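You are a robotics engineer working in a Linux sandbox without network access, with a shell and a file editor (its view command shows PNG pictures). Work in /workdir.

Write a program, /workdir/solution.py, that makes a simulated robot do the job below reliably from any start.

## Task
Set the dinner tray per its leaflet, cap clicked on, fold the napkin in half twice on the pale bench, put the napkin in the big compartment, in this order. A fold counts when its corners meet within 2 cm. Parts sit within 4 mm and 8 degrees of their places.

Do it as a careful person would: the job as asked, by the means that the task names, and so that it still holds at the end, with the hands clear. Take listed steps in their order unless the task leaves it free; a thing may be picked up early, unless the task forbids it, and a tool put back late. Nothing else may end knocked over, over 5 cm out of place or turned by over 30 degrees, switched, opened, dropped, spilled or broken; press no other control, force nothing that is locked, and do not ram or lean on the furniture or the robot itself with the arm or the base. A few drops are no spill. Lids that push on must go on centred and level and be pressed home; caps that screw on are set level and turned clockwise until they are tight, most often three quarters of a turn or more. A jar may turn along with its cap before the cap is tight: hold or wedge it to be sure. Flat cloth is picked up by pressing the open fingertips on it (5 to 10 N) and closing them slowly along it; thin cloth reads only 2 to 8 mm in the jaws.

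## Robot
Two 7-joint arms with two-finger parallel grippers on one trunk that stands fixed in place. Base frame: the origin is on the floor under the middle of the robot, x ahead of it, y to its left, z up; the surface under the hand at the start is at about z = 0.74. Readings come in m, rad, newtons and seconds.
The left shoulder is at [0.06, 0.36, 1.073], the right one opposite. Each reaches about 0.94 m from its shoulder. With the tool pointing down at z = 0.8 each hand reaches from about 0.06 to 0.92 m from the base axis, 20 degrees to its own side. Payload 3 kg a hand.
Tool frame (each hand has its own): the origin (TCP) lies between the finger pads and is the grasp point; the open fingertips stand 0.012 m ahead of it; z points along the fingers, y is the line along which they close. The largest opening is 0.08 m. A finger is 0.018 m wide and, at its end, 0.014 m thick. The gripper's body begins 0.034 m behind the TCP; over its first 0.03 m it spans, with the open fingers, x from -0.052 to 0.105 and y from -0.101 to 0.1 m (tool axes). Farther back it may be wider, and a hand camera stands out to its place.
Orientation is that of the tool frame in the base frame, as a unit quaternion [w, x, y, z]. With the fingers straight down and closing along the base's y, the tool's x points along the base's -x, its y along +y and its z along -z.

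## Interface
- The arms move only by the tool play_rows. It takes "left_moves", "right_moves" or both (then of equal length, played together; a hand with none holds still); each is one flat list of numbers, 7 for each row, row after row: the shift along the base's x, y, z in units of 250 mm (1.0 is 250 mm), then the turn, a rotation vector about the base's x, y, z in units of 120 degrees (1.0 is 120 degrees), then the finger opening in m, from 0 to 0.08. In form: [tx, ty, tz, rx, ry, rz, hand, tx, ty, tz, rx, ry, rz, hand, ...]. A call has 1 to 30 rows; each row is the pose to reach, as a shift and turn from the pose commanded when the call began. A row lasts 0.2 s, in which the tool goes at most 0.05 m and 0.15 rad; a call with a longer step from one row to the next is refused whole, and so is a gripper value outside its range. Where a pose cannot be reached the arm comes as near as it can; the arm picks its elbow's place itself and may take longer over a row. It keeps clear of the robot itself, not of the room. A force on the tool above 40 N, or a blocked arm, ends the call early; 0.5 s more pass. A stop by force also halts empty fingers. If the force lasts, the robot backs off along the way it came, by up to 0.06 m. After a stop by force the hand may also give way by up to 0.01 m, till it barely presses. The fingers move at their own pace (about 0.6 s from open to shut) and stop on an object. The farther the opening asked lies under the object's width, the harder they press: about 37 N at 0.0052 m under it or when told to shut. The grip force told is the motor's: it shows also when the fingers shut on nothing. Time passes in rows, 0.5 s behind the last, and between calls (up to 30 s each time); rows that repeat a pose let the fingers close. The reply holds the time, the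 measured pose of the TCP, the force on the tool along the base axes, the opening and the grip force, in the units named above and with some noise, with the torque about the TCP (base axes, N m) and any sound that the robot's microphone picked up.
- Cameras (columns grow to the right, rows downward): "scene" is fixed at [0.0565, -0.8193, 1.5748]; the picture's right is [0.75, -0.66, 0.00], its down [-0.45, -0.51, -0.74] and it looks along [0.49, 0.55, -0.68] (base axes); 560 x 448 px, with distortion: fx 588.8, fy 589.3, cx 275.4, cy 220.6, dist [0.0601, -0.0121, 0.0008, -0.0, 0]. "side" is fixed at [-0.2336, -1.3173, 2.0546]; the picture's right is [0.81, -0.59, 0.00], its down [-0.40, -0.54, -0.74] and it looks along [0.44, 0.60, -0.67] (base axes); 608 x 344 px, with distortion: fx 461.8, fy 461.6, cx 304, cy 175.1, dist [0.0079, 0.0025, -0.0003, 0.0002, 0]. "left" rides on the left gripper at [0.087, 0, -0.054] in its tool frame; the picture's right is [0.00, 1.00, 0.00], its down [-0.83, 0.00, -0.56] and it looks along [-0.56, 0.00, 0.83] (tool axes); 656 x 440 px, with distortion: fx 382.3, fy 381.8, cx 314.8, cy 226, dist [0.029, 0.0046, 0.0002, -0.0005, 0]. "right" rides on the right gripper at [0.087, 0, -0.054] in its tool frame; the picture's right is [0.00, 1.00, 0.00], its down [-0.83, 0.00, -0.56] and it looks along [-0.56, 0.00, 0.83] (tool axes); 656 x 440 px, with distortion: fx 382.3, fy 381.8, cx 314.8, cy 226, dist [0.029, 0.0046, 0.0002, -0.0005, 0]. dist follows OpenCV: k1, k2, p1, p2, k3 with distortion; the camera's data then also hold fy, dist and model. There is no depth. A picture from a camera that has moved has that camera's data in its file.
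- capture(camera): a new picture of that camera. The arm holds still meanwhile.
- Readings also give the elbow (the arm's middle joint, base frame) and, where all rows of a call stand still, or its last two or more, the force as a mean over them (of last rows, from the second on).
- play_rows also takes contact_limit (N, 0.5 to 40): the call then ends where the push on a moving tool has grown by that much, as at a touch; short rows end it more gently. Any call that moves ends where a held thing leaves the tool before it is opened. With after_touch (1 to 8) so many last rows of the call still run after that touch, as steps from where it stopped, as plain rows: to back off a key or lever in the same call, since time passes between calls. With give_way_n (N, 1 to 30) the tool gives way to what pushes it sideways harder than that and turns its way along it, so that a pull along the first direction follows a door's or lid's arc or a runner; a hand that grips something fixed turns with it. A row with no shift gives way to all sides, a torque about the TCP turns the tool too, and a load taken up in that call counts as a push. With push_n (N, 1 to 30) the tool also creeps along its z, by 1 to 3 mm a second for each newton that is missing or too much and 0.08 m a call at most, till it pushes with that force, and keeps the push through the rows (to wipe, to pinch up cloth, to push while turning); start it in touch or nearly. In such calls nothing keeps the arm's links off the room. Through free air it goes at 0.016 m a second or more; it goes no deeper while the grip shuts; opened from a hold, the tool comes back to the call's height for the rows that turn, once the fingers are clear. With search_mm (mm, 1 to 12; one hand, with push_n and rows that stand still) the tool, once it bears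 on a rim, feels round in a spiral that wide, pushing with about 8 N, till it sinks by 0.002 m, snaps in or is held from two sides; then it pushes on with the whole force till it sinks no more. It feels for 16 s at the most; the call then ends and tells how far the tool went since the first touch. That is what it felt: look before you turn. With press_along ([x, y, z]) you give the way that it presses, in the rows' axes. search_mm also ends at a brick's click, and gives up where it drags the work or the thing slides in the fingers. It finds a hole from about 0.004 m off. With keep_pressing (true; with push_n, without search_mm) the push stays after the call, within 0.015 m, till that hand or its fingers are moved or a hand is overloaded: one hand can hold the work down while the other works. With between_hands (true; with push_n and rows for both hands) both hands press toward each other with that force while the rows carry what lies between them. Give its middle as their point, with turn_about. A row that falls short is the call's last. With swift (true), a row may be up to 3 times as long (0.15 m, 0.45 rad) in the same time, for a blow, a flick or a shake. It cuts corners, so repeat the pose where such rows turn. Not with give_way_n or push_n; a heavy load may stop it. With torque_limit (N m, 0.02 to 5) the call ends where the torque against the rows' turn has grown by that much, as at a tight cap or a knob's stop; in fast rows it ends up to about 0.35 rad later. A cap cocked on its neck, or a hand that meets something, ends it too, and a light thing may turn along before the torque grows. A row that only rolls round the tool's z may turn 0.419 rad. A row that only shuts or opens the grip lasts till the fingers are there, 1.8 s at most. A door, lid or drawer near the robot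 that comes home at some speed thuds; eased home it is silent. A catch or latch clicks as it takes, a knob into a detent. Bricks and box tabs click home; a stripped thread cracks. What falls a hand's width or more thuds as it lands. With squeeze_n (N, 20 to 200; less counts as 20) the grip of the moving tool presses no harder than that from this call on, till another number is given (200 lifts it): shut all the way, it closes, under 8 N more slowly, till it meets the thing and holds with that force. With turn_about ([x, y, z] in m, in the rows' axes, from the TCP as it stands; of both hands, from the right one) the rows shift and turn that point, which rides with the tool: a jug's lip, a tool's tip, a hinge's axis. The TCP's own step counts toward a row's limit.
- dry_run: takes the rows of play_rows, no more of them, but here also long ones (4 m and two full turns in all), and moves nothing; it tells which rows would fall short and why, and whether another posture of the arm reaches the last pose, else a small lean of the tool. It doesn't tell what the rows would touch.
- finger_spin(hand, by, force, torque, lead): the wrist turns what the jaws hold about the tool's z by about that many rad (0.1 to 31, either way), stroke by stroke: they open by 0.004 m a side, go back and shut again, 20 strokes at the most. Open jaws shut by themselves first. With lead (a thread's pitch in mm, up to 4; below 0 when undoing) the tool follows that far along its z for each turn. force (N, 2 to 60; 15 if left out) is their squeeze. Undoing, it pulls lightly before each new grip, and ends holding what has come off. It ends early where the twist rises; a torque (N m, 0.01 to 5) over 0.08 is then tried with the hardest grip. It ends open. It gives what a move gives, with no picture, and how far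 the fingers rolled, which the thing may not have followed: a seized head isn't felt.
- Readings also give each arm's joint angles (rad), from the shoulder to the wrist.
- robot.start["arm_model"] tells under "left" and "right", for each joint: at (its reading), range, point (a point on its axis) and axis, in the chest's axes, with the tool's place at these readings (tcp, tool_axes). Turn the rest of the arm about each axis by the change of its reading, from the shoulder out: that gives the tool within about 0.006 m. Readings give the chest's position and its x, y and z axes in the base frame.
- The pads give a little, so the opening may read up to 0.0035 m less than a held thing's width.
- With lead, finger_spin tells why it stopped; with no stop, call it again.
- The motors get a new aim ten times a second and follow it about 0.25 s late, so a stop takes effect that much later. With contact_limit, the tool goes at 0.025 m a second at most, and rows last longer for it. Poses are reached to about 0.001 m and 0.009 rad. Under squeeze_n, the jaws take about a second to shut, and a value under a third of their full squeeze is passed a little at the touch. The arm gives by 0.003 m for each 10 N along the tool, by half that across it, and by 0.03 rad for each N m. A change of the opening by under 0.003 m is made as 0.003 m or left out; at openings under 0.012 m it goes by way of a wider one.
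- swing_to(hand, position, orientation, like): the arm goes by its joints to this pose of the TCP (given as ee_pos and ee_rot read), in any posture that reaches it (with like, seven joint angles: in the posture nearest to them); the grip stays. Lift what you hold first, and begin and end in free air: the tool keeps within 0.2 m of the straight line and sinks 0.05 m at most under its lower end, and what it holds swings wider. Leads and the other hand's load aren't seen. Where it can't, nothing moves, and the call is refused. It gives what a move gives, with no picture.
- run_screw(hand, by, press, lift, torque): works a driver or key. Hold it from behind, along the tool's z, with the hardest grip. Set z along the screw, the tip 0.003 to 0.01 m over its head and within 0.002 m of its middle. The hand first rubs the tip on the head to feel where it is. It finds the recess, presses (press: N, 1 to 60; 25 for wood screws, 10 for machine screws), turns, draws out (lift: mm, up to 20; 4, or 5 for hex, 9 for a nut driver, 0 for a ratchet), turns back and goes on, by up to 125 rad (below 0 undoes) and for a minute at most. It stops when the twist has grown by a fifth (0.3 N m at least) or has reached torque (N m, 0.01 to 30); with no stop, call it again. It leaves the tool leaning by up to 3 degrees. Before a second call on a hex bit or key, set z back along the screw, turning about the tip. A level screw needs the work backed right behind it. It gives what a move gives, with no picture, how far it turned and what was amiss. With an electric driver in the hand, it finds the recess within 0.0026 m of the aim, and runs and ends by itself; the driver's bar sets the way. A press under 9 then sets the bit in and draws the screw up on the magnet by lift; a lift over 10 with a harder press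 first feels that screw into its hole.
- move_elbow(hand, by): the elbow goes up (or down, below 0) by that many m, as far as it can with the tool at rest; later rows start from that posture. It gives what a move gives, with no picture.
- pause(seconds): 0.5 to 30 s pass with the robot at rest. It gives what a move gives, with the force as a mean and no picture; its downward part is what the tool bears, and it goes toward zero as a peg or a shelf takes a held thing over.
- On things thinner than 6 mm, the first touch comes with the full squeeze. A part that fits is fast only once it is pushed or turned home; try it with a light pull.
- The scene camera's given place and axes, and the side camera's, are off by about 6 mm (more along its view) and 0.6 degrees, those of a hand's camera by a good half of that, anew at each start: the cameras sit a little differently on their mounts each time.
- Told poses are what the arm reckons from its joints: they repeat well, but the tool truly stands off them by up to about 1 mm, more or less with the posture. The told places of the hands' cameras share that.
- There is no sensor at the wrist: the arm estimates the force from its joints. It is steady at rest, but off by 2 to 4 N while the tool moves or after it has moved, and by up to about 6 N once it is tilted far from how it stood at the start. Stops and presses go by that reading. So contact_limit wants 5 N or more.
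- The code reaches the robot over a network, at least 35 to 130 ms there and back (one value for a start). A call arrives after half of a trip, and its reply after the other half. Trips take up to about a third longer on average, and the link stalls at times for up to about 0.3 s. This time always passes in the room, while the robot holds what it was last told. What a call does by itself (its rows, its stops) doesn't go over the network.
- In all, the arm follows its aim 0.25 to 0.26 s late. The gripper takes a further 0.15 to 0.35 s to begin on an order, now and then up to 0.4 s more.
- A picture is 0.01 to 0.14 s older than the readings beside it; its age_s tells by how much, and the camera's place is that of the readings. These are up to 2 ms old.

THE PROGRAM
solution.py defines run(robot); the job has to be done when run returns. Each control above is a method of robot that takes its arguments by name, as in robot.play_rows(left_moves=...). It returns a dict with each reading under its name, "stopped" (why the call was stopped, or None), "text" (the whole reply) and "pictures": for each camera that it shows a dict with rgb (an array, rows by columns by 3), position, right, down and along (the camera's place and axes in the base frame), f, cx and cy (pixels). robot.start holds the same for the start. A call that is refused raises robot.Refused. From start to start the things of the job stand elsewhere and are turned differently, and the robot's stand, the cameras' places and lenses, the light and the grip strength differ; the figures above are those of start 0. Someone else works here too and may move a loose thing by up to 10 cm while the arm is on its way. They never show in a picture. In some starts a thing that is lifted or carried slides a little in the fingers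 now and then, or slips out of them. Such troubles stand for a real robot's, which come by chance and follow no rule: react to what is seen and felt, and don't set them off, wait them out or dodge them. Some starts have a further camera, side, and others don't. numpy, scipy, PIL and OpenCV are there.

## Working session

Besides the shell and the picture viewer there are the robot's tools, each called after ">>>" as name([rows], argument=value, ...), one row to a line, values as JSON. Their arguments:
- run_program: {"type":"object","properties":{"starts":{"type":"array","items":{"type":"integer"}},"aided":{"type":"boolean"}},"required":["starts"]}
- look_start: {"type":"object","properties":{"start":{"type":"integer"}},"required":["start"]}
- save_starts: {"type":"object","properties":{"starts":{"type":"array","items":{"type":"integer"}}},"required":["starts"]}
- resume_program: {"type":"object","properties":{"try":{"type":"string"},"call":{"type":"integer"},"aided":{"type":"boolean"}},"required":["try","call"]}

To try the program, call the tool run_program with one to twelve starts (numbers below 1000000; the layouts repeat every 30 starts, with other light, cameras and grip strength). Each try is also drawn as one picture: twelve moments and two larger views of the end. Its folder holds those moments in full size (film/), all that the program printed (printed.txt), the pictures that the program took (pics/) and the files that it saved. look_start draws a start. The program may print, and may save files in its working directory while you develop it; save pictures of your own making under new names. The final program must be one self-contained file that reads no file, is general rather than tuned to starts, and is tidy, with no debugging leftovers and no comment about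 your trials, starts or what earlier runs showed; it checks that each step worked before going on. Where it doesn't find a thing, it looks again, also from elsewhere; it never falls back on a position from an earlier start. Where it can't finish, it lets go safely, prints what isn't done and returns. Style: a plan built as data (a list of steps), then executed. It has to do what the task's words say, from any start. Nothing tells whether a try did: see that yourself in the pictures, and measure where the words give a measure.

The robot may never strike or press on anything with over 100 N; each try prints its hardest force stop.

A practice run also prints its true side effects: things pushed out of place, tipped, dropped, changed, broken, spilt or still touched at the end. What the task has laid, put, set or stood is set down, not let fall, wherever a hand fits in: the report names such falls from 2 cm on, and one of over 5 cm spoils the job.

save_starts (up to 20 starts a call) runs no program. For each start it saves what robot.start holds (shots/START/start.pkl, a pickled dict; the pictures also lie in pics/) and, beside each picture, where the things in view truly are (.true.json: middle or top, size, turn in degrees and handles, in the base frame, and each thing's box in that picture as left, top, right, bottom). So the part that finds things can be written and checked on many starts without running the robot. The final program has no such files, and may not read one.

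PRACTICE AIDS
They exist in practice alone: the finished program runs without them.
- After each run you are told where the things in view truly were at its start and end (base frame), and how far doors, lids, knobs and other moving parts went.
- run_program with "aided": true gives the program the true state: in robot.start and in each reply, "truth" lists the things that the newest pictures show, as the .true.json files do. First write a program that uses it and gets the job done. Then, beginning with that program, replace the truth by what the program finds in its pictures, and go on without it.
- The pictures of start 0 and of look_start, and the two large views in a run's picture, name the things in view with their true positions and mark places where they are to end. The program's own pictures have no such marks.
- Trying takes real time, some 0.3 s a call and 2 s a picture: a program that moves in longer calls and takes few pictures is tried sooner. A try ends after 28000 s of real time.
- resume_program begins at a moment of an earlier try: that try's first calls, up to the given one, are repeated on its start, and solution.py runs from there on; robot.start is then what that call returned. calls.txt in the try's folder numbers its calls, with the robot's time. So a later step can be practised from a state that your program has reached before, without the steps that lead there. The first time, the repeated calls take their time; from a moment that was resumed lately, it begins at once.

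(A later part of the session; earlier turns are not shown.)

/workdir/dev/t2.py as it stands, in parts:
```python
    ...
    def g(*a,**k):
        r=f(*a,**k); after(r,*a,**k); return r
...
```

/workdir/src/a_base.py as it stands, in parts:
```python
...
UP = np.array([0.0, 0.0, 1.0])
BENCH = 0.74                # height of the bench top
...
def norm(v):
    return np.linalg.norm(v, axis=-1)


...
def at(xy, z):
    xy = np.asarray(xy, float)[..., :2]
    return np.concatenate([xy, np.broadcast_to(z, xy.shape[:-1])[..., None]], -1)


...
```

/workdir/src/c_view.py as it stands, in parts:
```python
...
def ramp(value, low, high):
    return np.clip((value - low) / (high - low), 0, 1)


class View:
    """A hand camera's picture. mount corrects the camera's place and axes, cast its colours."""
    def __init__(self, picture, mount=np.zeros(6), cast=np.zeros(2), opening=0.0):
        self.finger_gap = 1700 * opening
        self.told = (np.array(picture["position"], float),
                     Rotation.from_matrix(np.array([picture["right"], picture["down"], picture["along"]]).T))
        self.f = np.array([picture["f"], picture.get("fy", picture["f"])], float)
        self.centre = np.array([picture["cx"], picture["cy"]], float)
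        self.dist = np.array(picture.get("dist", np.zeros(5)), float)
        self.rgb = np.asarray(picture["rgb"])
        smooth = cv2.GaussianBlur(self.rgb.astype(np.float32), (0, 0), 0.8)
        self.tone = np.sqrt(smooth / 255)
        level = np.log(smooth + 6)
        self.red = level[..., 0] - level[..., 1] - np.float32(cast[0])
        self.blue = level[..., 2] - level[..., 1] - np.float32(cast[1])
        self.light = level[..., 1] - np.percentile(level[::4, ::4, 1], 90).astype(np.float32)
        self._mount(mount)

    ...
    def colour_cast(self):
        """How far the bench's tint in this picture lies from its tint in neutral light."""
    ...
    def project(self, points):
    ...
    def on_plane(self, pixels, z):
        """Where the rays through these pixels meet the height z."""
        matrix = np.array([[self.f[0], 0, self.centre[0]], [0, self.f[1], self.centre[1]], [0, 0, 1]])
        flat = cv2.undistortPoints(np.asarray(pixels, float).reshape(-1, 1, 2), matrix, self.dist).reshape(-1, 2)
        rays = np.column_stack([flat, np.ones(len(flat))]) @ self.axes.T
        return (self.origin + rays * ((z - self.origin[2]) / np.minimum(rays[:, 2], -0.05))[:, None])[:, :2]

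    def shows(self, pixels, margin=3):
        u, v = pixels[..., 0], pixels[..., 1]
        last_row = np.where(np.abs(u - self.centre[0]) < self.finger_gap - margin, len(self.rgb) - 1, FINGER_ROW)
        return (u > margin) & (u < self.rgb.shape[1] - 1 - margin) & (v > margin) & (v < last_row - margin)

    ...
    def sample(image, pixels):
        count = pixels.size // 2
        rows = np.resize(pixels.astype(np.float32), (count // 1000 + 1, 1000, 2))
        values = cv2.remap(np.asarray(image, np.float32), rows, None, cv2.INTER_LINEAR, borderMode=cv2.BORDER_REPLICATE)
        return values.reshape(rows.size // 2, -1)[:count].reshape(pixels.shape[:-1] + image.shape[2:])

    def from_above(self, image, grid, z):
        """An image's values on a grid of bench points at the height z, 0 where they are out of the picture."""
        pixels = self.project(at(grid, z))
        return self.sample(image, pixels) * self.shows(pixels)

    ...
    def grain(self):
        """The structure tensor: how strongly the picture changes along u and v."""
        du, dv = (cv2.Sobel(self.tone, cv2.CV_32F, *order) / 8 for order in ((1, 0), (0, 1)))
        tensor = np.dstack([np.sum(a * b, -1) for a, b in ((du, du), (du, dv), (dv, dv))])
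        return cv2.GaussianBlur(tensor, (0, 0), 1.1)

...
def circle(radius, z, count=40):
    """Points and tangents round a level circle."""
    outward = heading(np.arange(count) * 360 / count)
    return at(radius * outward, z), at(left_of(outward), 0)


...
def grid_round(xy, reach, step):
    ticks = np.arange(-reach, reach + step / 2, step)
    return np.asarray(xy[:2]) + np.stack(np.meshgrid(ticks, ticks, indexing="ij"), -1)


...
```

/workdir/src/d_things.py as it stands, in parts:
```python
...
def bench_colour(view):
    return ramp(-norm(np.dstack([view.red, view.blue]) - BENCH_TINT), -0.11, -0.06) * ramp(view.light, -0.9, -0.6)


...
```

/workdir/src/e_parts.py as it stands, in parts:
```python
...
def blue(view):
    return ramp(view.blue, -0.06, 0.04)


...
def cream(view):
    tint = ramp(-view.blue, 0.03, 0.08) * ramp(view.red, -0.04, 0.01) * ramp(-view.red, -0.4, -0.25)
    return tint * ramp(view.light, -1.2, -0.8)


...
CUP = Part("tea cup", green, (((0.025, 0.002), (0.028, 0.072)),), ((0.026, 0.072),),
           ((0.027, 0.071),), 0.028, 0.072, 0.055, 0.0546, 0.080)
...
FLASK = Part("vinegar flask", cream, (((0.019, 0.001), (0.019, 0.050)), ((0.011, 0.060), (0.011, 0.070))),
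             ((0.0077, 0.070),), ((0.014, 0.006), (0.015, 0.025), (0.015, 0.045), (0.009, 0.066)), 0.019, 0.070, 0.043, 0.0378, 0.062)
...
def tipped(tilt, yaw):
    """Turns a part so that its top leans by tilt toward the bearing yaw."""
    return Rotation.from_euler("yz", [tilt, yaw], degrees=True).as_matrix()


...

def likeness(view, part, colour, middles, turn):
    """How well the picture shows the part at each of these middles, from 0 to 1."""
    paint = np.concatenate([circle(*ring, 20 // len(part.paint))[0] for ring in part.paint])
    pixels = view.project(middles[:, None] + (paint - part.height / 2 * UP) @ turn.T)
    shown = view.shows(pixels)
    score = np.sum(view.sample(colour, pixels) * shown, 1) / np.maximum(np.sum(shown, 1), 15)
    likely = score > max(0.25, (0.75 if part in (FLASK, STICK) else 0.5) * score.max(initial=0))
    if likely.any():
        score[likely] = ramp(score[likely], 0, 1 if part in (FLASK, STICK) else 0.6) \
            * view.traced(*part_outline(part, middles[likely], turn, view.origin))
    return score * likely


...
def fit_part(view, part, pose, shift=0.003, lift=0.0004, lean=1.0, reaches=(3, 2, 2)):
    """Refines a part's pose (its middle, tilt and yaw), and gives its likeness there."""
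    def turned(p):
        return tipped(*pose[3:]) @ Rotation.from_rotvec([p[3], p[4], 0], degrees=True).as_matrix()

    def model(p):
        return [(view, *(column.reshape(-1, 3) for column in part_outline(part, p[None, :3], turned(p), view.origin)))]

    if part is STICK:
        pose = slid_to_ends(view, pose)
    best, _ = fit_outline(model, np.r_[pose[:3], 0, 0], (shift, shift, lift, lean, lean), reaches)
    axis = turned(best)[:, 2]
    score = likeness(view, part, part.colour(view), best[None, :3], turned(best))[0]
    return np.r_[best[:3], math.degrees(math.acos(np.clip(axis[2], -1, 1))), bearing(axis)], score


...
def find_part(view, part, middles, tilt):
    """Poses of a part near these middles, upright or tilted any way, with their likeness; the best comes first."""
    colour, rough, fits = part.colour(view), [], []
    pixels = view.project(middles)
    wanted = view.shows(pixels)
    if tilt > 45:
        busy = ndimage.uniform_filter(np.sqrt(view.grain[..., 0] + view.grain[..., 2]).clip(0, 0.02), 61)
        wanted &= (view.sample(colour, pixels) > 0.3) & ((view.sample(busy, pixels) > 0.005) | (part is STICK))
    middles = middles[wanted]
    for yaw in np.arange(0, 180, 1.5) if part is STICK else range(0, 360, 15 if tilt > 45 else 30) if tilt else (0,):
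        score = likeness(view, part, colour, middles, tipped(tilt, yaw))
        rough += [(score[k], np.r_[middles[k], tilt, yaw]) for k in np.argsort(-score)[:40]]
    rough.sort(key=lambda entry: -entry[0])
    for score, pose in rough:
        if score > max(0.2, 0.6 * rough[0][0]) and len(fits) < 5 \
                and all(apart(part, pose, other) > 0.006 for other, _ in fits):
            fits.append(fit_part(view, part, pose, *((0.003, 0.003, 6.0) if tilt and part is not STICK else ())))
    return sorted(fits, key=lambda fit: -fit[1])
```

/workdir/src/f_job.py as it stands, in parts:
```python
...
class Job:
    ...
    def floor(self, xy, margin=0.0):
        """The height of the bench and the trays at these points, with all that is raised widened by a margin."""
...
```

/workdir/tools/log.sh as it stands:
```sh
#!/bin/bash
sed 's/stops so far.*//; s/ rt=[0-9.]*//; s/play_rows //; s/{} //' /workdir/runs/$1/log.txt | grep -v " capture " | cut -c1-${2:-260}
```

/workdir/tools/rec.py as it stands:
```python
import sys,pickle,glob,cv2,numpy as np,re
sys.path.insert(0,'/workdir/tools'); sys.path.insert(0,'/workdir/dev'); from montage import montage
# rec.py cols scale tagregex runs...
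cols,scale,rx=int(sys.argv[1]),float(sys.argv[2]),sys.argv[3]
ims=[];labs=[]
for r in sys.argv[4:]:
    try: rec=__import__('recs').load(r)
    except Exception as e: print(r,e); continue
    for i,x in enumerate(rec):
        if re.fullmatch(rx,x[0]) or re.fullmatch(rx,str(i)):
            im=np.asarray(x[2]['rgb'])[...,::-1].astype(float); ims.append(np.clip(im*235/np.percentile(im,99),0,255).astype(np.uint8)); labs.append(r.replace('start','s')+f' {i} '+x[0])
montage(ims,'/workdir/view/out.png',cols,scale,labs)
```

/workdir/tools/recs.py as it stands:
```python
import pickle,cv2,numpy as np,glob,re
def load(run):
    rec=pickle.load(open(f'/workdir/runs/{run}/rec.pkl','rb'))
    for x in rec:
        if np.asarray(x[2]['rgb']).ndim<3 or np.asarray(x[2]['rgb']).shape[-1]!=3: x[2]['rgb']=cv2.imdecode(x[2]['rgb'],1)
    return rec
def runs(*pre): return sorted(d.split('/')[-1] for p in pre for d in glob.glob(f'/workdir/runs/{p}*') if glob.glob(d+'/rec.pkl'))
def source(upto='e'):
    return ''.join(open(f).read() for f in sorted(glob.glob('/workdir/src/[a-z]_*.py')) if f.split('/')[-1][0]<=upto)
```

```bash
cd /workdir; tools/log.sh 077_start63 200 | grep -v "T found\|LOOK" | sed -n '13,62p'; python3 tools/rec.py 4 0.42 '1[0-9]|2[0-1]' 077_start63
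```

```text
T survey [ 0.5215 -0.5268 -0.0632] [ 0.4375  0.1102 -0.3347] [ 0.7523 -0.0418 -5.    ] 0.29700000000000015 [ 0.0015  0.0011 -0.007  -0.001   0.0034 -0.0049]
STEP stand the vinegar flask in its well fill_seat
  #22 t=167.7 | r[4] [0.4078, 0.092, 0.9653] F[0.5, -1.3, 0.0] o=0.0798 g=0.0
  #24 t=203.0 | r[23] [0.475, 0.0051, 0.8402] F[-0.4, -0.6, 0.8] o=0.0798 g=0.1
T   close 90 [(90, 0.78)]
T measure vinegar flask err [ 1.8 -1.9  1.9] tilt 89.5 90 yaw -1 None
  #26 t=205.3 | r[2] [0.485, 0.0045, 0.8129] F[0.4, -0.2, 1.5] o=0.058 g=0.1
  #27 {'contact_limit': 6} t=207.6 | r[9] [0.485, 0.0051, 0.7689] F[-0.6, 0.2, 2.1] o=0.058 g=0.0
  #28 {'squeeze_n': 40} t=209.7 | r[2] [0.485, 0.0053, 0.7689] F[-0.5, -0.4, 1.4] o=0.0372 g=19.5
  #29 t=210.9 | r[2] [0.4846, 0.0051, 0.787] F[0.7, -0.8, -2.0] o=0.0372 g=19.8
  #30 t=216.1 | r[23] [0.4915, -0.3264, 0.7731] F[1.1, 0.5, -1.8] o=0.0372 g=19.6
  #31 t=219.4 | r[14] [0.4966, -0.335, 0.8092] F[-2.1, -2.7, -1.7] o=0.0372 g=19.4 || 
stand the vinegar flask in its well: stopped in row 14 (right hand): the force on the tool passed its limit at 49 N (the readings are from after the stop); the commanded pose is now the measured one
  #32 {'contact_limit': 6} t=220.1 | r[11] [0.4962, -0.3338, 0.8091] F[-1.8, -1.8, 0.4] o=0.0372 g=19.7 || 
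  #33 t=221.3 | r[1] [0.4962, -0.3341, 0.8095] F[-2.2, -1.3, 3.4] o=0.0493 g=0.0 || 
  #34 t=222.2 | r[2] [0.4958, -0.3338, 0.8489] F[-3.5, -1.7, -0.3] o=0.0493 g=0.0 || 
  #35 t=223.4 | r[2] [0.5055, -0.3332, 0.8904] F[-1.8, -0.7, -0.3] o=0.0493 g=0.0 || 
STEP stand the vinegar flask in its well check_seat
  #36 t=224.4 | r[2] [0.5057, -0.3338, 0.9494] F[-3.9, -1.7, -0.3] o=0.0493 g=0.1 || 
  #37 swing_to {'hand': 'right', 'position': [0.5057, -0.3338, 0.9494], 'orientation': [0.368, -0.601, 0.61, 0.363], 'like': [0.060084716845507286, 0.286, 0.0, 2.382, 0.0, 1.206, -1.4961642809898592]}
  #38 t=228.5 | r[13] [0.428, -0.6019, 0.8546] F[-1.4, 0.1, -1.9] o=0.0801 g=0.1 || 
T   close 0 []
T   close 8 []
T   close 20 []
T measure none vinegar flask
  #40 t=232.3 | r[15] [0.4349, -0.5267, 0.9055] F[-0.6, 0.2, 0.4] o=0.0801 g=0.1 || 
  #42 t=234.7 | r[8] [0.5995, -0.4996, 1.0961] F[-0.4, -1.7, -0.7] o=0.0801 g=0.0 || 
  #44 t=237.1 | r[8] [0.4327, -0.5335, 0.9057] F[1.1, 1.3, 0.1] o=0.0801 g=0.0 || 
T offsets {'tea cup': [0.0, 0.0], 'dipping dish': [0.0, 0.0], 'tea cup lid': [0.0, 0.0]} [ 0.5203 -0.534  -0.3578]
STEP stand the vinegar flask in its well fill_seat
  #46 t=239.7 | r[8] [0.462, -0.3348, 0.9654] F[0.6, -0.5, -0.4] o=0.0801 g=0.1 || 
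  #48 t=273.4 | r[15] [0.497, -0.2682, 0.8353] F[-0.3, -1.2, 1.3] o=0.0801 g=0.1 || 
T   close 90 [(92, 0.27), (90, 0.24), (90, 0.24)]
T measure none vinegar flask
  #50 t=278.4 | r[15] [0.4624, -0.2696, 0.9649] F[1.7, -1.2, 1.3] o=0.0801 g=0.1 || 
  #52 t=312.0 | r[14] [0.4367, -0.2687, 0.8505] F[0.8, -0.7, 0.6] o=0.0801 g=0.0 || 
T   close 0 [(0, 0.21), (0, 0.21), (0, 0.2)]
T   close 8 [(9, 0.3), (9, 0.28), (8, 0.27)]
T   close 20 [(19, 0.39), (19, 0.37), (19, 0.36)]
T measure none vinegar flask
  #54 t=318.8 | r[14] [0.4037, -0.2701, 0.9653] F[1.1, -0.7, -0.7] o=0.0801 g=0.0 || 
  #56 t=352.2 | r[14] [0.4346, -0.2689, 0.8503] F[0.6, -0.7, 0.2] o=0.0801 g=0.0 || 
T   close 0 [(0, 0.24), (0, 0.21), (0, 0.21)]
T   close 8 [(7, 0.3), (7, 0.29), (8, 0.26)]
T   close 20 [(18, 0.38), (20, 0.37), (19, 0.34)]
T measure none vinegar flask
stand the vinegar flask in its well: the vinegar flask does not show from close by
  #58 t=356.1 | r[2] [0.4345, -0.2693, 0.8897] F[0.6, -0.7, -1.6] o=0.0801 g=0.1 || 
  #59 t=356.9 | r[1] [0.4446, -0.2675, 0.8896] F[-0.5, -0.3, -1.4] o=0.0801 g=0.0 || 
STEP stand the vinegar flask in its well check_seat
```

View /workdir/view/out.png

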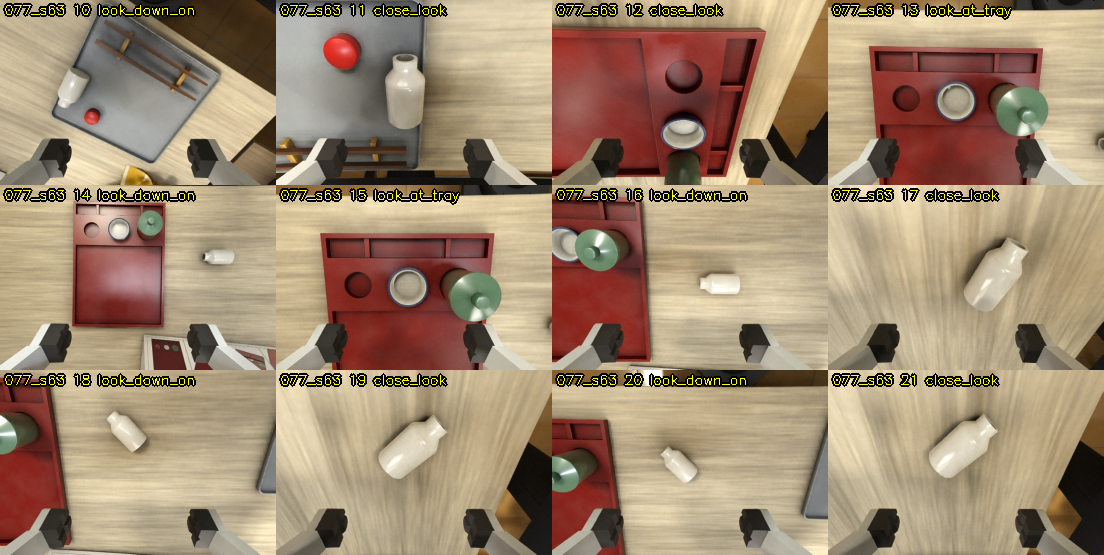

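```bash
cd /workdir; cat > /tmp/fl.py <<'E'
import sys,time; sys.path.insert(0,'/workdir/tools')
from recs import *
exec(source('e'))
np.set_printoptions(precision=3,suppress=True,linewidth=200)
rec=load('077_start63'); ims=[]
for i in (10,11,16,17,18,19,20):
    x=rec[i]; v=View(x[2],x[4]['mount'],x[4]['cast'],x[4]['right_opening'])
    t=[t for t in x[3] if t['name']=='vinegar flask'][0]
    c=np.array(t['centre']); col=cream(v)
    best=max(((likeness(v,FLASK,col,at(grid_round(c,.003,.001).reshape(-1,2),c[2]),tipped(90,y)).max(),y) for y in range(0,360,3)))
    p,s=fit_part(v,FLASK,np.r_[c,90,best[1]],.003,.003,6.)
    px=v.project(c).astype(int); 
    print(i,c,t.get('turn'),best,p,round(s,2),'tint',v.red[px[1],px[0]].round(2),v.blue[px[1],px[0]].round(2),v.light[px[1],px[0]].round(2))
    ims.append(np.hstack([np.clip((v.blue+.3)/.3,0,1)*255,np.clip(np.sqrt(v.grain[...,0]+v.grain[...,2])/.02,0,1)*255]))
cv2.imwrite('view/out.png',cv2.resize(np.vstack([np.hstack(ims[2:4]),np.hstack(ims[4:6])]),None,fx=.45,fy=.45,interpolation=cv2.INTER_AREA))
E
python3 /tmp/fl.py; grep "T found vinegar" runs/077_start63/log.txt | head -12
```

```text
10 [0.476 0.007 0.763] None (np.float64(0.7638578805482623), 357) [ 0.476  0.006  0.765 88.679 -6.038] 0.67 tint 0.05 -0.07 -0.01
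11 [0.476 0.007 0.763] None (np.float64(0.7915974650462441), 357) [ 0.478  0.005  0.765 89.665 -1.178] 0.78 tint 0.08 -0.12 -0.2
16 [ 0.497 -0.268  0.759] None (np.float64(0.6803405581412636), 276) [  0.497  -0.269   0.76   95.038 -88.52 ] 0.61 tint 0.06 -0.1 0.16
17 [ 0.433 -0.278  0.759] None (np.float64(0.2584988164319158), 87) [ 0.433 -0.278  0.76  89.805 87.844] 0.16 tint 0.13 -0.28 -0.38
18 [ 0.429 -0.279  0.759] None (np.float64(0.48257772911245367), 225) [   0.429   -0.281    0.761   90.343 -136.024] 0.43 tint 0.06 -0.1 0.15
19 [ 0.429 -0.279  0.759] None (np.float64(0.6878359404742758), 225) [   0.429   -0.28     0.76    95.139 -136.643] 0.43 tint 0.07 -0.12 0.05
20 [ 0.429 -0.279  0.759] None (np.float64(0.6555760166142934), 225) [   0.43    -0.281    0.761   93.521 -135.065] 0.64 tint 0.07 -0.11 0.1
T found vinegar flask 0 []
T found vinegar flask 0 []
T found vinegar flask 18 []
T found vinegar flask 90 [0.75]
T found vinegar flask 0 []
T found vinegar flask 18 []
T found vinegar flask 90 [0.62]
T found vinegar flask 0 []
T found vinegar flask 18 [0.58]
T found vinegar flask 90 []
T found vinegar flask 0 []
T found vinegar flask 18 [0.64][ WARN:0@6.209] global loadsave.cpp:1063 imwrite_ Unsupported depth image for selected encoder is fallbacked to CV_8U.
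```

View /workdir/view/out.png

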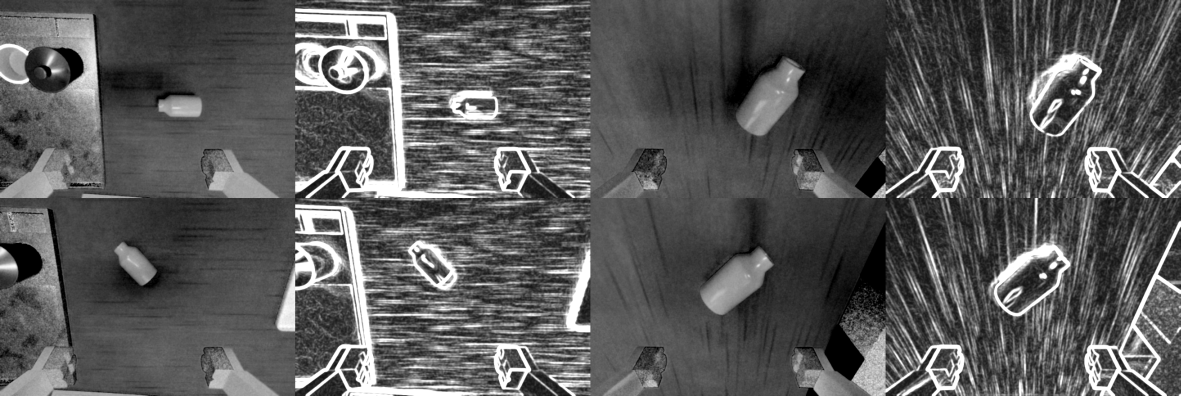

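```bash
cd /workdir; cat > /tmp/fl2.py <<'E'
import sys,time,pickle; sys.path.insert(0,'/workdir/tools')
from recs import *
exec(source('e'))
np.set_printoptions(precision=2,suppress=True,linewidth=200)
M=pickle.load(open('dev/mounts.pkl','rb'))
print(list(M.items())[:1])
for r in runs('071','072'):
    rec=load(r); out=[]
    for i,x in enumerate(rec):
        if x[1]!='right' or not x[3] or x[0] not in ('parts','hover vinegar flask','placed vinegar flask','end','look_down_on','close_look','check_seat'): continue
        if 'mount' in x[4]: mount,cast=x[4]['mount'],x[4]['cast']
        else: mount=M[r] if not isinstance(M[r],tuple) else M[r][0]; cast=View(rec[0][2]).colour_cast()
        v=View(x[2],np.asarray(mount)[:6],cast,x[4]['right_opening'])
        t=[t for t in x[3] if t['name']=='vinegar flask']
        if not t or t[0]['tilt']>5: continue
        c=np.array(t[0]['centre'])
        paint=np.concatenate([circle(*ring,5)[0] for ring in FLASK.paint])
        px=v.project(c+paint-FLASK.height/2*UP)
        if not v.shows(px).all(): continue
        b=v.sample(v.blue,px)
        out.append((c[1]<-.3,np.percentile(b,[10,30,50,90])))
    for k in (False,True):
        o=[a for w,a in out if w==k]
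        if o: print(r,'tray' if k else 'prep',len(o),np.mean(o,0),np.min(o,0))
    v=View(rec[0][2],cast=cast); m=bench_colour(v)>.5; print('   bench',np.percentile(v.blue[m],[1,50,99]))
E
python3 /tmp/fl2.py
```

```text
[('070_start5', array([ 0.,  0., -0.,  0.,  0., -0.]))]
071_start10 prep 4 [-0.2  -0.17 -0.14 -0.08] [-0.25 -0.21 -0.18 -0.14]
071_start10 tray 2 [-0.33 -0.26 -0.23 -0.18] [-0.34 -0.27 -0.24 -0.2 ]
   bench [-0.28 -0.23 -0.18]
071_start12 prep 4 [-0.19 -0.16 -0.15 -0.08] [-0.25 -0.21 -0.17 -0.14]
071_start12 tray 2 [-0.3  -0.24 -0.23 -0.17] [-0.32 -0.27 -0.26 -0.19]
   bench [-0.27 -0.23 -0.18]
071_start20 prep 4 [-0.2  -0.16 -0.14 -0.09] [-0.24 -0.2  -0.17 -0.14]
   bench [-0.29 -0.23 -0.19]
071_start23 prep 4 [-0.18 -0.16 -0.13 -0.06] [-0.23 -0.22 -0.16 -0.12]
071_start23 tray 2 [-0.35 -0.26 -0.22 -0.17] [-0.36 -0.26 -0.23 -0.18]
   bench [-0.28 -0.23 -0.16]
071_start41 prep 4 [-0.19 -0.16 -0.15 -0.09] [-0.23 -0.18 -0.17 -0.13]
071_start41 tray 2 [-0.31 -0.22 -0.19 -0.16] [-0.31 -0.24 -0.2  -0.16]
   bench [-0.28 -0.23 -0.18]
071_start47 prep 4 [-0.16 -0.13 -0.12 -0.08] [-0.22 -0.17 -0.16 -0.12]
071_start47 tray 2 [-0.3  -0.23 -0.2  -0.17] [-0.32 -0.25 -0.23 -0.2 ]
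   bench [-0.28 -0.23 -0.18]
071_start56 prep 4 [-0.17 -0.15 -0.11 -0.06] [-0.21 -0.17 -0.14 -0.08]
071_start56 tray 2 [-0.3  -0.25 -0.22 -0.11] [-0.33 -0.27 -0.25 -0.13]
   bench [-0.3  -0.23 -0.17]
071_start6 prep 5 [-0.19 -0.16 -0.13 -0.06] [-0.21 -0.18 -0.16 -0.08]
071_start6 tray 2 [-0.29 -0.25 -0.2  -0.12] [-0.33 -0.28 -0.21 -0.14]
   bench [-0.29 -0.23 -0.18]
071_start63 prep 4 [-0.19 -0.16 -0.13 -0.08] [-0.23 -0.19 -0.17 -0.13]
   bench [-0.28 -0.23 -0.18]
071_start9 prep 4 [-0.19 -0.17 -0.14 -0.08] [-0.23 -0.2  -0.17 -0.11]
071_start9 tray 2 [-0.29 -0.23 -0.21 -0.14] [-0.29 -0.26 -0.24 -0.14]
   bench [-0.29 -0.24 -0.2 ]
072_start9 prep 6 [-0.19 -0.17 -0.15 -0.09] [-0.24 -0.21 -0.19 -0.12]
072_start9 tray 4 [-0.23 -0.2  -0.17 -0.14] [-0.26 -0.22 -0.18 -0.15]
   bench [-0.3  -0.24 -0.2 ]
```

```bash
cd /workdir; cat /tmp/findp.py; cat /tmp/rep.py
```

```text
import sys,pickle,time; sys.path.insert(0,'/workdir/tools'); import recs
exec(recs.source())
M=pickle.load(open('/workdir/dev/mounts.pkl','rb'))
np.set_printoptions(precision=1,suppress=True,linewidth=200)
def floor(xy,margin,prep,tray):
    z=np.full(xy.shape[:-1],BENCH)
    for pose,relief in ((prep,PREP_RELIEF),(tray,TRAY_RELIEF)):
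        local=seen_from(xy,pose)
        for middle,size,height,sign in relief:
            z[np.all(np.abs(local-middle)<np.divide(size,2)+sign*margin,-1)]=height
    return z
res=[]
for run in sys.argv[2:]:
    r=recs.load(run); t=[t for t in r[8][3] if t['name']=='grey prep tray'] or [t for t in r[8][3] if t['name']=='dipping dish']
    prep=np.r_[t[0]['centre'][:2],t[0]['yaw']+90]; tray=np.r_[np.array([t for t in r[0][3] if t['name']=='big compartment'][0]['top'][:2])-(.055,0),0]
    last={}
    for i,x in enumerate(r):
        for t in x[3]: last[t['name']]=t
        if not x[0].startswith(('hover','parts','survey_parts','placed','lost','end')): continue
        v=View(x[2],M[run],x[4]['cast'],x[4]['right_opening'])
        g=grid_round(v.on_plane([[315,220]],.75)[0],0.2,0.0025).reshape(-1,2)
        for p in PARTS:
            t0=time.time()
            mids=at(g,floor(g,p.body[0][0]-0.006,prep,tray)+p.height/2)
            well,seat={CUP:(CUP_WELL,.745),DISH:(DISH_WELL,.745),LID:(CUP_WELL,.811),FLASK:(FLASK_WELL,.745),CAP:(FLASK_WELL,.806)}[p]
            mids=np.r_[mids,at(grid_round(placed(well,tray),.004,.002).reshape(-1,2),seat+p.height/2)]
            mids=mids[v.shows(v.project(mids))]
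            pose,sc=find_part(v,p,mids,0); t0=time.time()-t0
            t=last[p.name]; c=np.array(t['centre']); px=v.project(c); vis=bool(v.shows(px,25)) and t in x[3] and t['tilt']<5
            res.append((run,i,x[0],p.name,vis,norm(pose[:3]-c)*1000,sc,t0,t['centre'][1]<-.3))
pickle.dump(res,open(sys.argv[1],'wb'))
import pickle,numpy as np
res=sum((pickle.load(open(f'/tmp/r{k}.pkl','rb')) for k in (1,2)),[])
np.set_printoptions(precision=2,suppress=True,linewidth=200)
for n in dict.fromkeys(r[3] for r in res):
    R=[r for r in res if r[3]==n]
    for on in (0,1):
        a=[r for r in R if r[4] and r[5]<5 and r[8]==on]
        if a: print(n,'tray' if on else 'prep','hit',len(a),np.percentile([r[6] for r in a],[0,5,25,50,95]),'err',np.percentile([r[5] for r in a],[50,95]))
    print('   missed',[(r[0][9:],r[1],r[2][:12],round(r[6],2)) for r in R if r[4] and r[5]>=5][:8])
    print('   false',[(r[0][9:],r[1],r[2][:12],round(r[6],2)) for r in sorted(R,key=lambda r:-r[6]) if r[5]>=5][:6],'t',round(np.mean([r[7] for r in R]),2))
```

```bash
cd /workdir; cat > /tmp/fl3.py <<'E'
import sys,time,pickle; sys.path.insert(0,'/workdir/tools')
from recs import *
src=source('z')
boost=float(sys.argv[1])
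src=src.replace("self.tone = np.sqrt(smooth / 255)","self.tone = np.sqrt(smooth / 255); self.tone=self.tone+np.float32(%f)*(self.tone-self.tone.mean(-1,keepdims=True))"%boost)
exec(src)
np.set_printoptions(precision=1,suppress=True,linewidth=200)
M=pickle.load(open('dev/mounts.pkl','rb'))
class R: start={'left_opening':.08,'right_opening':.08}
def mk(run,rec):
    j=Job(R); j.edge=.297; ts={t['name']:t for x in rec[::-1] for t in x[3] or []}
    j.tray=np.r_[np.array(ts['big compartment']['top'][:2])-(.055,0),0]; t=ts['grey prep tray']; j.prep=np.r_[t['centre'][:2],t['yaw']+90]; return j
for run,idx in (('077_start63',(10,16,18,20,11,19,21)),('071_start63',(31,32,33,38)),('076_start63',(16,18,17)),('071_start20',(40,46))):
    rec=load(run); j=mk(run,rec); part=CUP if run[:3]=='076' else FLASK
    for i in idx:
        x=rec[i]; v=View(x[2],x[4].get('mount',M.get(run)),x[4]['cast'],x[4]['right_opening'])
        t=[t for t in x[3] if t['name']==part.name][0]; c=np.array(t['centre']); o=[]
        for tilt in (0,18,90):
            t0=time.time()
            spot=v.on_plane(v.centre,BENCH)[0]; g=grid_round(spot,.18,.003).reshape(-1,2); g=g[g[:,0]>.3]
            m=at(g,j.floor(g,.008)+part.radius) if tilt>45 else at(g,j.floor(g,part.radius-.01)+part.height/2)
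            f=find_part(v,part,m,tilt)
            o.append(f'{f[0][1]:.2f} t{f[0][0][3]:.0f} y{f[0][0][4]:.0f} e{norm(f[0][0][:3]-c)*1000:.0f} {time.time()-t0:.0f}s' if f else '-')
        print(run,i,x[0][:8],t['tilt'],' | '.join(o),flush=True)
E
python3 - <<'E'
p='/workdir/src/e_parts.py'; s=open(p).read()
s=s.replace('''def likeness(view, part, colour, middles, turn):''','''def colour_of(view, part, tilt):
    """Where the picture has a part's colour. Only an upright wall takes on the tint of the bench."""
    return part.colour(view) * (1 - bench_colour(view)) if tilt > 45 else part.colour(view)


def likeness(view, part, colour, middles, turn):''')
s=s.replace("score = likeness(view, part, part.colour(view), best","score = likeness(view, part, colour_of(view, part, pose[3]), best")
s=s.replace("colour, rough, fits = part.colour(view), [], []","colour, rough, fits = colour_of(view, part, tilt), [], []")
open(p,'w').write(s)
E
(python3 /tmp/fl3.py 0 > /tmp/o0 &  python3 /tmp/fl3.py 2 > /tmp/o2; wait); cat /tmp/o0; echo; cat /tmp/o2
```

```text
077_start63 10 look_dow 90 0.38 t0 y27 e225 13s | 0.54 t17 y22 e15 10s | 0.69 t88 y-1 e3 1s
077_start63 16 look_dow 90 0.33 t1 y-77 e26 4s | 0.53 t19 y144 e20 14s | 0.57 t95 y-89 e4 1s
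077_start63 18 look_dow 90 0.36 t0 y117 e47 3s | 0.58 t18 y88 e21 18s | 0.41 t88 y44 e13 1s
077_start63 20 look_dow 90 0.39 t0 y117 e198 3s | 0.64 t20 y113 e20 20s | 0.50 t93 y-135 e3 1s
077_start63 11 close_lo 90 0.36 t0 y-146 e18 1s | 0.38 t16 y5 e22 4s | 0.26 t89 y165 e2 1s
077_start63 19 close_lo 90 0.31 t0 y-167 e21 2s | 0.42 t19 y-63 e26 8s | 0.51 t90 y-136 e4 0s
077_start63 21 close_lo 90 0.30 t1 y-155 e21 1s | 0.39 t18 y-90 e23 7s | 0.52 t90 y-136 e4 1s
071_start63 31 lost 90 0.48 t0 y-35 e188 3s | 0.51 t18 y4 e19 11s | 0.62 t88 y-1 e5 2s
071_start63 32 parts 90 0.32 t1 y-1 e179 3s | 0.58 t21 y-29 e32 14s | 0.54 t93 y-1 e12 2s
071_start63 33 hover vi 90 0.21 t0 y-97 e69 1s | 0.28 t20 y-119 e33 3s | 0.26 t89 y180 e105 1s
071_start63 38 parts 90 0.45 t0 y90 e17 3s | 0.50 t18 y-8 e27 12s | 0.70 t89 y-1 e5 1s
076_start63 16 look_dow 69 0.52 t1 y-131 e27 0s | 0.58 t18 y-88 e15 1s | 0.81 t93 y-46 e6 1s
076_start63 18 look_dow 69 0.35 t1 y124 e24 0s | 0.56 t19 y-85 e15 1s | 0.78 t89 y-47 e6 1s
076_start63 17 close_lo 69 0.23 t0 y106 e31 0s | 0.29 t19 y-144 e30 1s | 0.51 t89 y60 e43 1s
071_start20 40 parts 94 0.35 t0 y144 e73 2s | 0.53 t20 y175 e79 8s | 0.45 t91 y-75 e7 1s
071_start20 46 parts 98 0.32 t0 y-175 e824 3s | 0.45 t17 y-83 e841 14s | 0.45 t90 y16 e841 1s

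077_start63 10 look_dow 90 0.37 t1 y24 e225 13s | 0.53 t21 y5 e17 10s | 0.70 t88 y-1 e3 1s
077_start63 16 look_dow 90 0.33 t1 y-78 e26 4s | 0.55 t19 y144 e20 14s | 0.56 t95 y-89 e4 1s
077_start63 18 look_dow 90 0.36 t0 y100 e44 3s | 0.58 t18 y88 e21 19s | 0.41 t88 y44 e13 1s
077_start63 20 look_dow 90 0.37 t0 y151 e196 3s | 0.65 t20 y113 e20 21s | 0.50 t93 y-135 e3 1s
077_start63 11 close_lo 90 0.36 t0 y-142 e18 1s | 0.37 t18 y158 e71 4s | 0.27 t93 y-76 e23 1s
077_start63 19 close_lo 90 0.28 t0 y-61 e21 2s | 0.42 t19 y-63 e26 8s | 0.52 t90 y-136 e4 0s
077_start63 21 close_lo 90 0.29 t0 y-163 e21 1s | 0.37 t19 y-35 e20 7s | 0.52 t90 y-136 e4 1s
071_start63 31 lost 90 0.50 t0 y-81 e188 3s | 0.51 t18 y5 e19 11s | 0.61 t88 y-1 e5 1s
071_start63 32 parts 90 0.33 t1 y-2 e180 4s | 0.57 t21 y-29 e32 15s | 0.58 t88 y-2 e11 2s
071_start63 33 hover vi 90 0.20 t0 y2 e58 0s | 0.29 t19 y-118 e33 3s | 0.24 t93 y-91 e55 1s
071_start63 38 parts 90 0.47 t0 y150 e23 2s | 0.48 t19 y-1 e16 12s | 0.69 t89 y-1 e5 2s
076_start63 16 look_dow 69 0.55 t1 y-124 e27 0s | 0.61 t17 y64 e33 1s | 0.81 t93 y-46 e6 1s
076_start63 18 look_dow 69 0.38 t1 y-78 e25 1s | 0.59 t18 y-86 e16 1s | 0.77 t90 y-47 e7 1s
076_start63 17 close_lo 69 0.24 t0 y112 e31 0s | 0.29 t19 y-144 e30 1s | 0.53 t89 y60 e43 1s
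071_start20 40 parts 94 0.36 t0 y145 e73 2s | 0.53 t19 y174 e78 8s | 0.46 t92 y-75 e7 1s
071_start20 46 parts 98 0.31 t0 y-176 e824 3s | 0.46 t19 y-84 e842 14s | 0.43 t90 y17 e844 1s
```

```bash
cd /workdir; python3 - <<'E'
p='/workdir/src/e_parts.py'; s=open(p).read()
a=s.index("def colour_of"); b=s.index("def likeness")
s=s[:a]+s[b:]
s=s.replace("colour_of(view, part, pose[3])","part.colour(view)").replace("colour_of(view, part, tilt)","part.colour(view)")
open(p,'w').write(s)
E
cat > /tmp/fl4.py <<'E'
import sys,time,pickle; sys.path.insert(0,'/workdir/tools')
from recs import *
exec(source('z'))
np.set_printoptions(precision=1,suppress=True,linewidth=200)
M=pickle.load(open('dev/mounts.pkl','rb'))
ims=[]
for run,idx in (('077_start63',(10,16,18,11,19)),('071_start63',(31,32,38)),('076_start63',(16,)),('071_start20',(34,40,46))):
    rec=load(run); part=CUP if run[:3]=='076' else FLASK
    for i in idx:
        x=rec[i]; v=View(x[2],x[4].get('mount',M.get(run)),x[4]['cast'],x[4]['right_opening'])
        t=[t for t in x[3] if t['name']==part.name][0]; c=np.array(t['centre'])
        g=grid_round(c,.07,.001)
        col=part.colour(v)
        lit=col*ramp(v.blue,-.2,-.15)*ramp(v.light,-.45,-.25) if part is FLASK else col
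        rgb=v.sample(v.rgb,v.project(at(g,c[2])))[...,::-1]
        ims.append(np.vstack([rgb,np.dstack([v.from_above(lit,g,c[2])*255]*3),np.dstack([v.from_above(ramp(v.blue,-.3,0),g,c[2])*255]*3),np.dstack([v.from_above(ramp(v.light,-1,.3),g,c[2])*255]*3)]))
cv2.imwrite('view/out.png',cv2.resize(np.hstack(ims).astype(np.uint8),None,fx=.75,fy=.75,interpolation=cv2.INTER_AREA))
E
python3 /tmp/fl4.py
```

```text
(no output)
```

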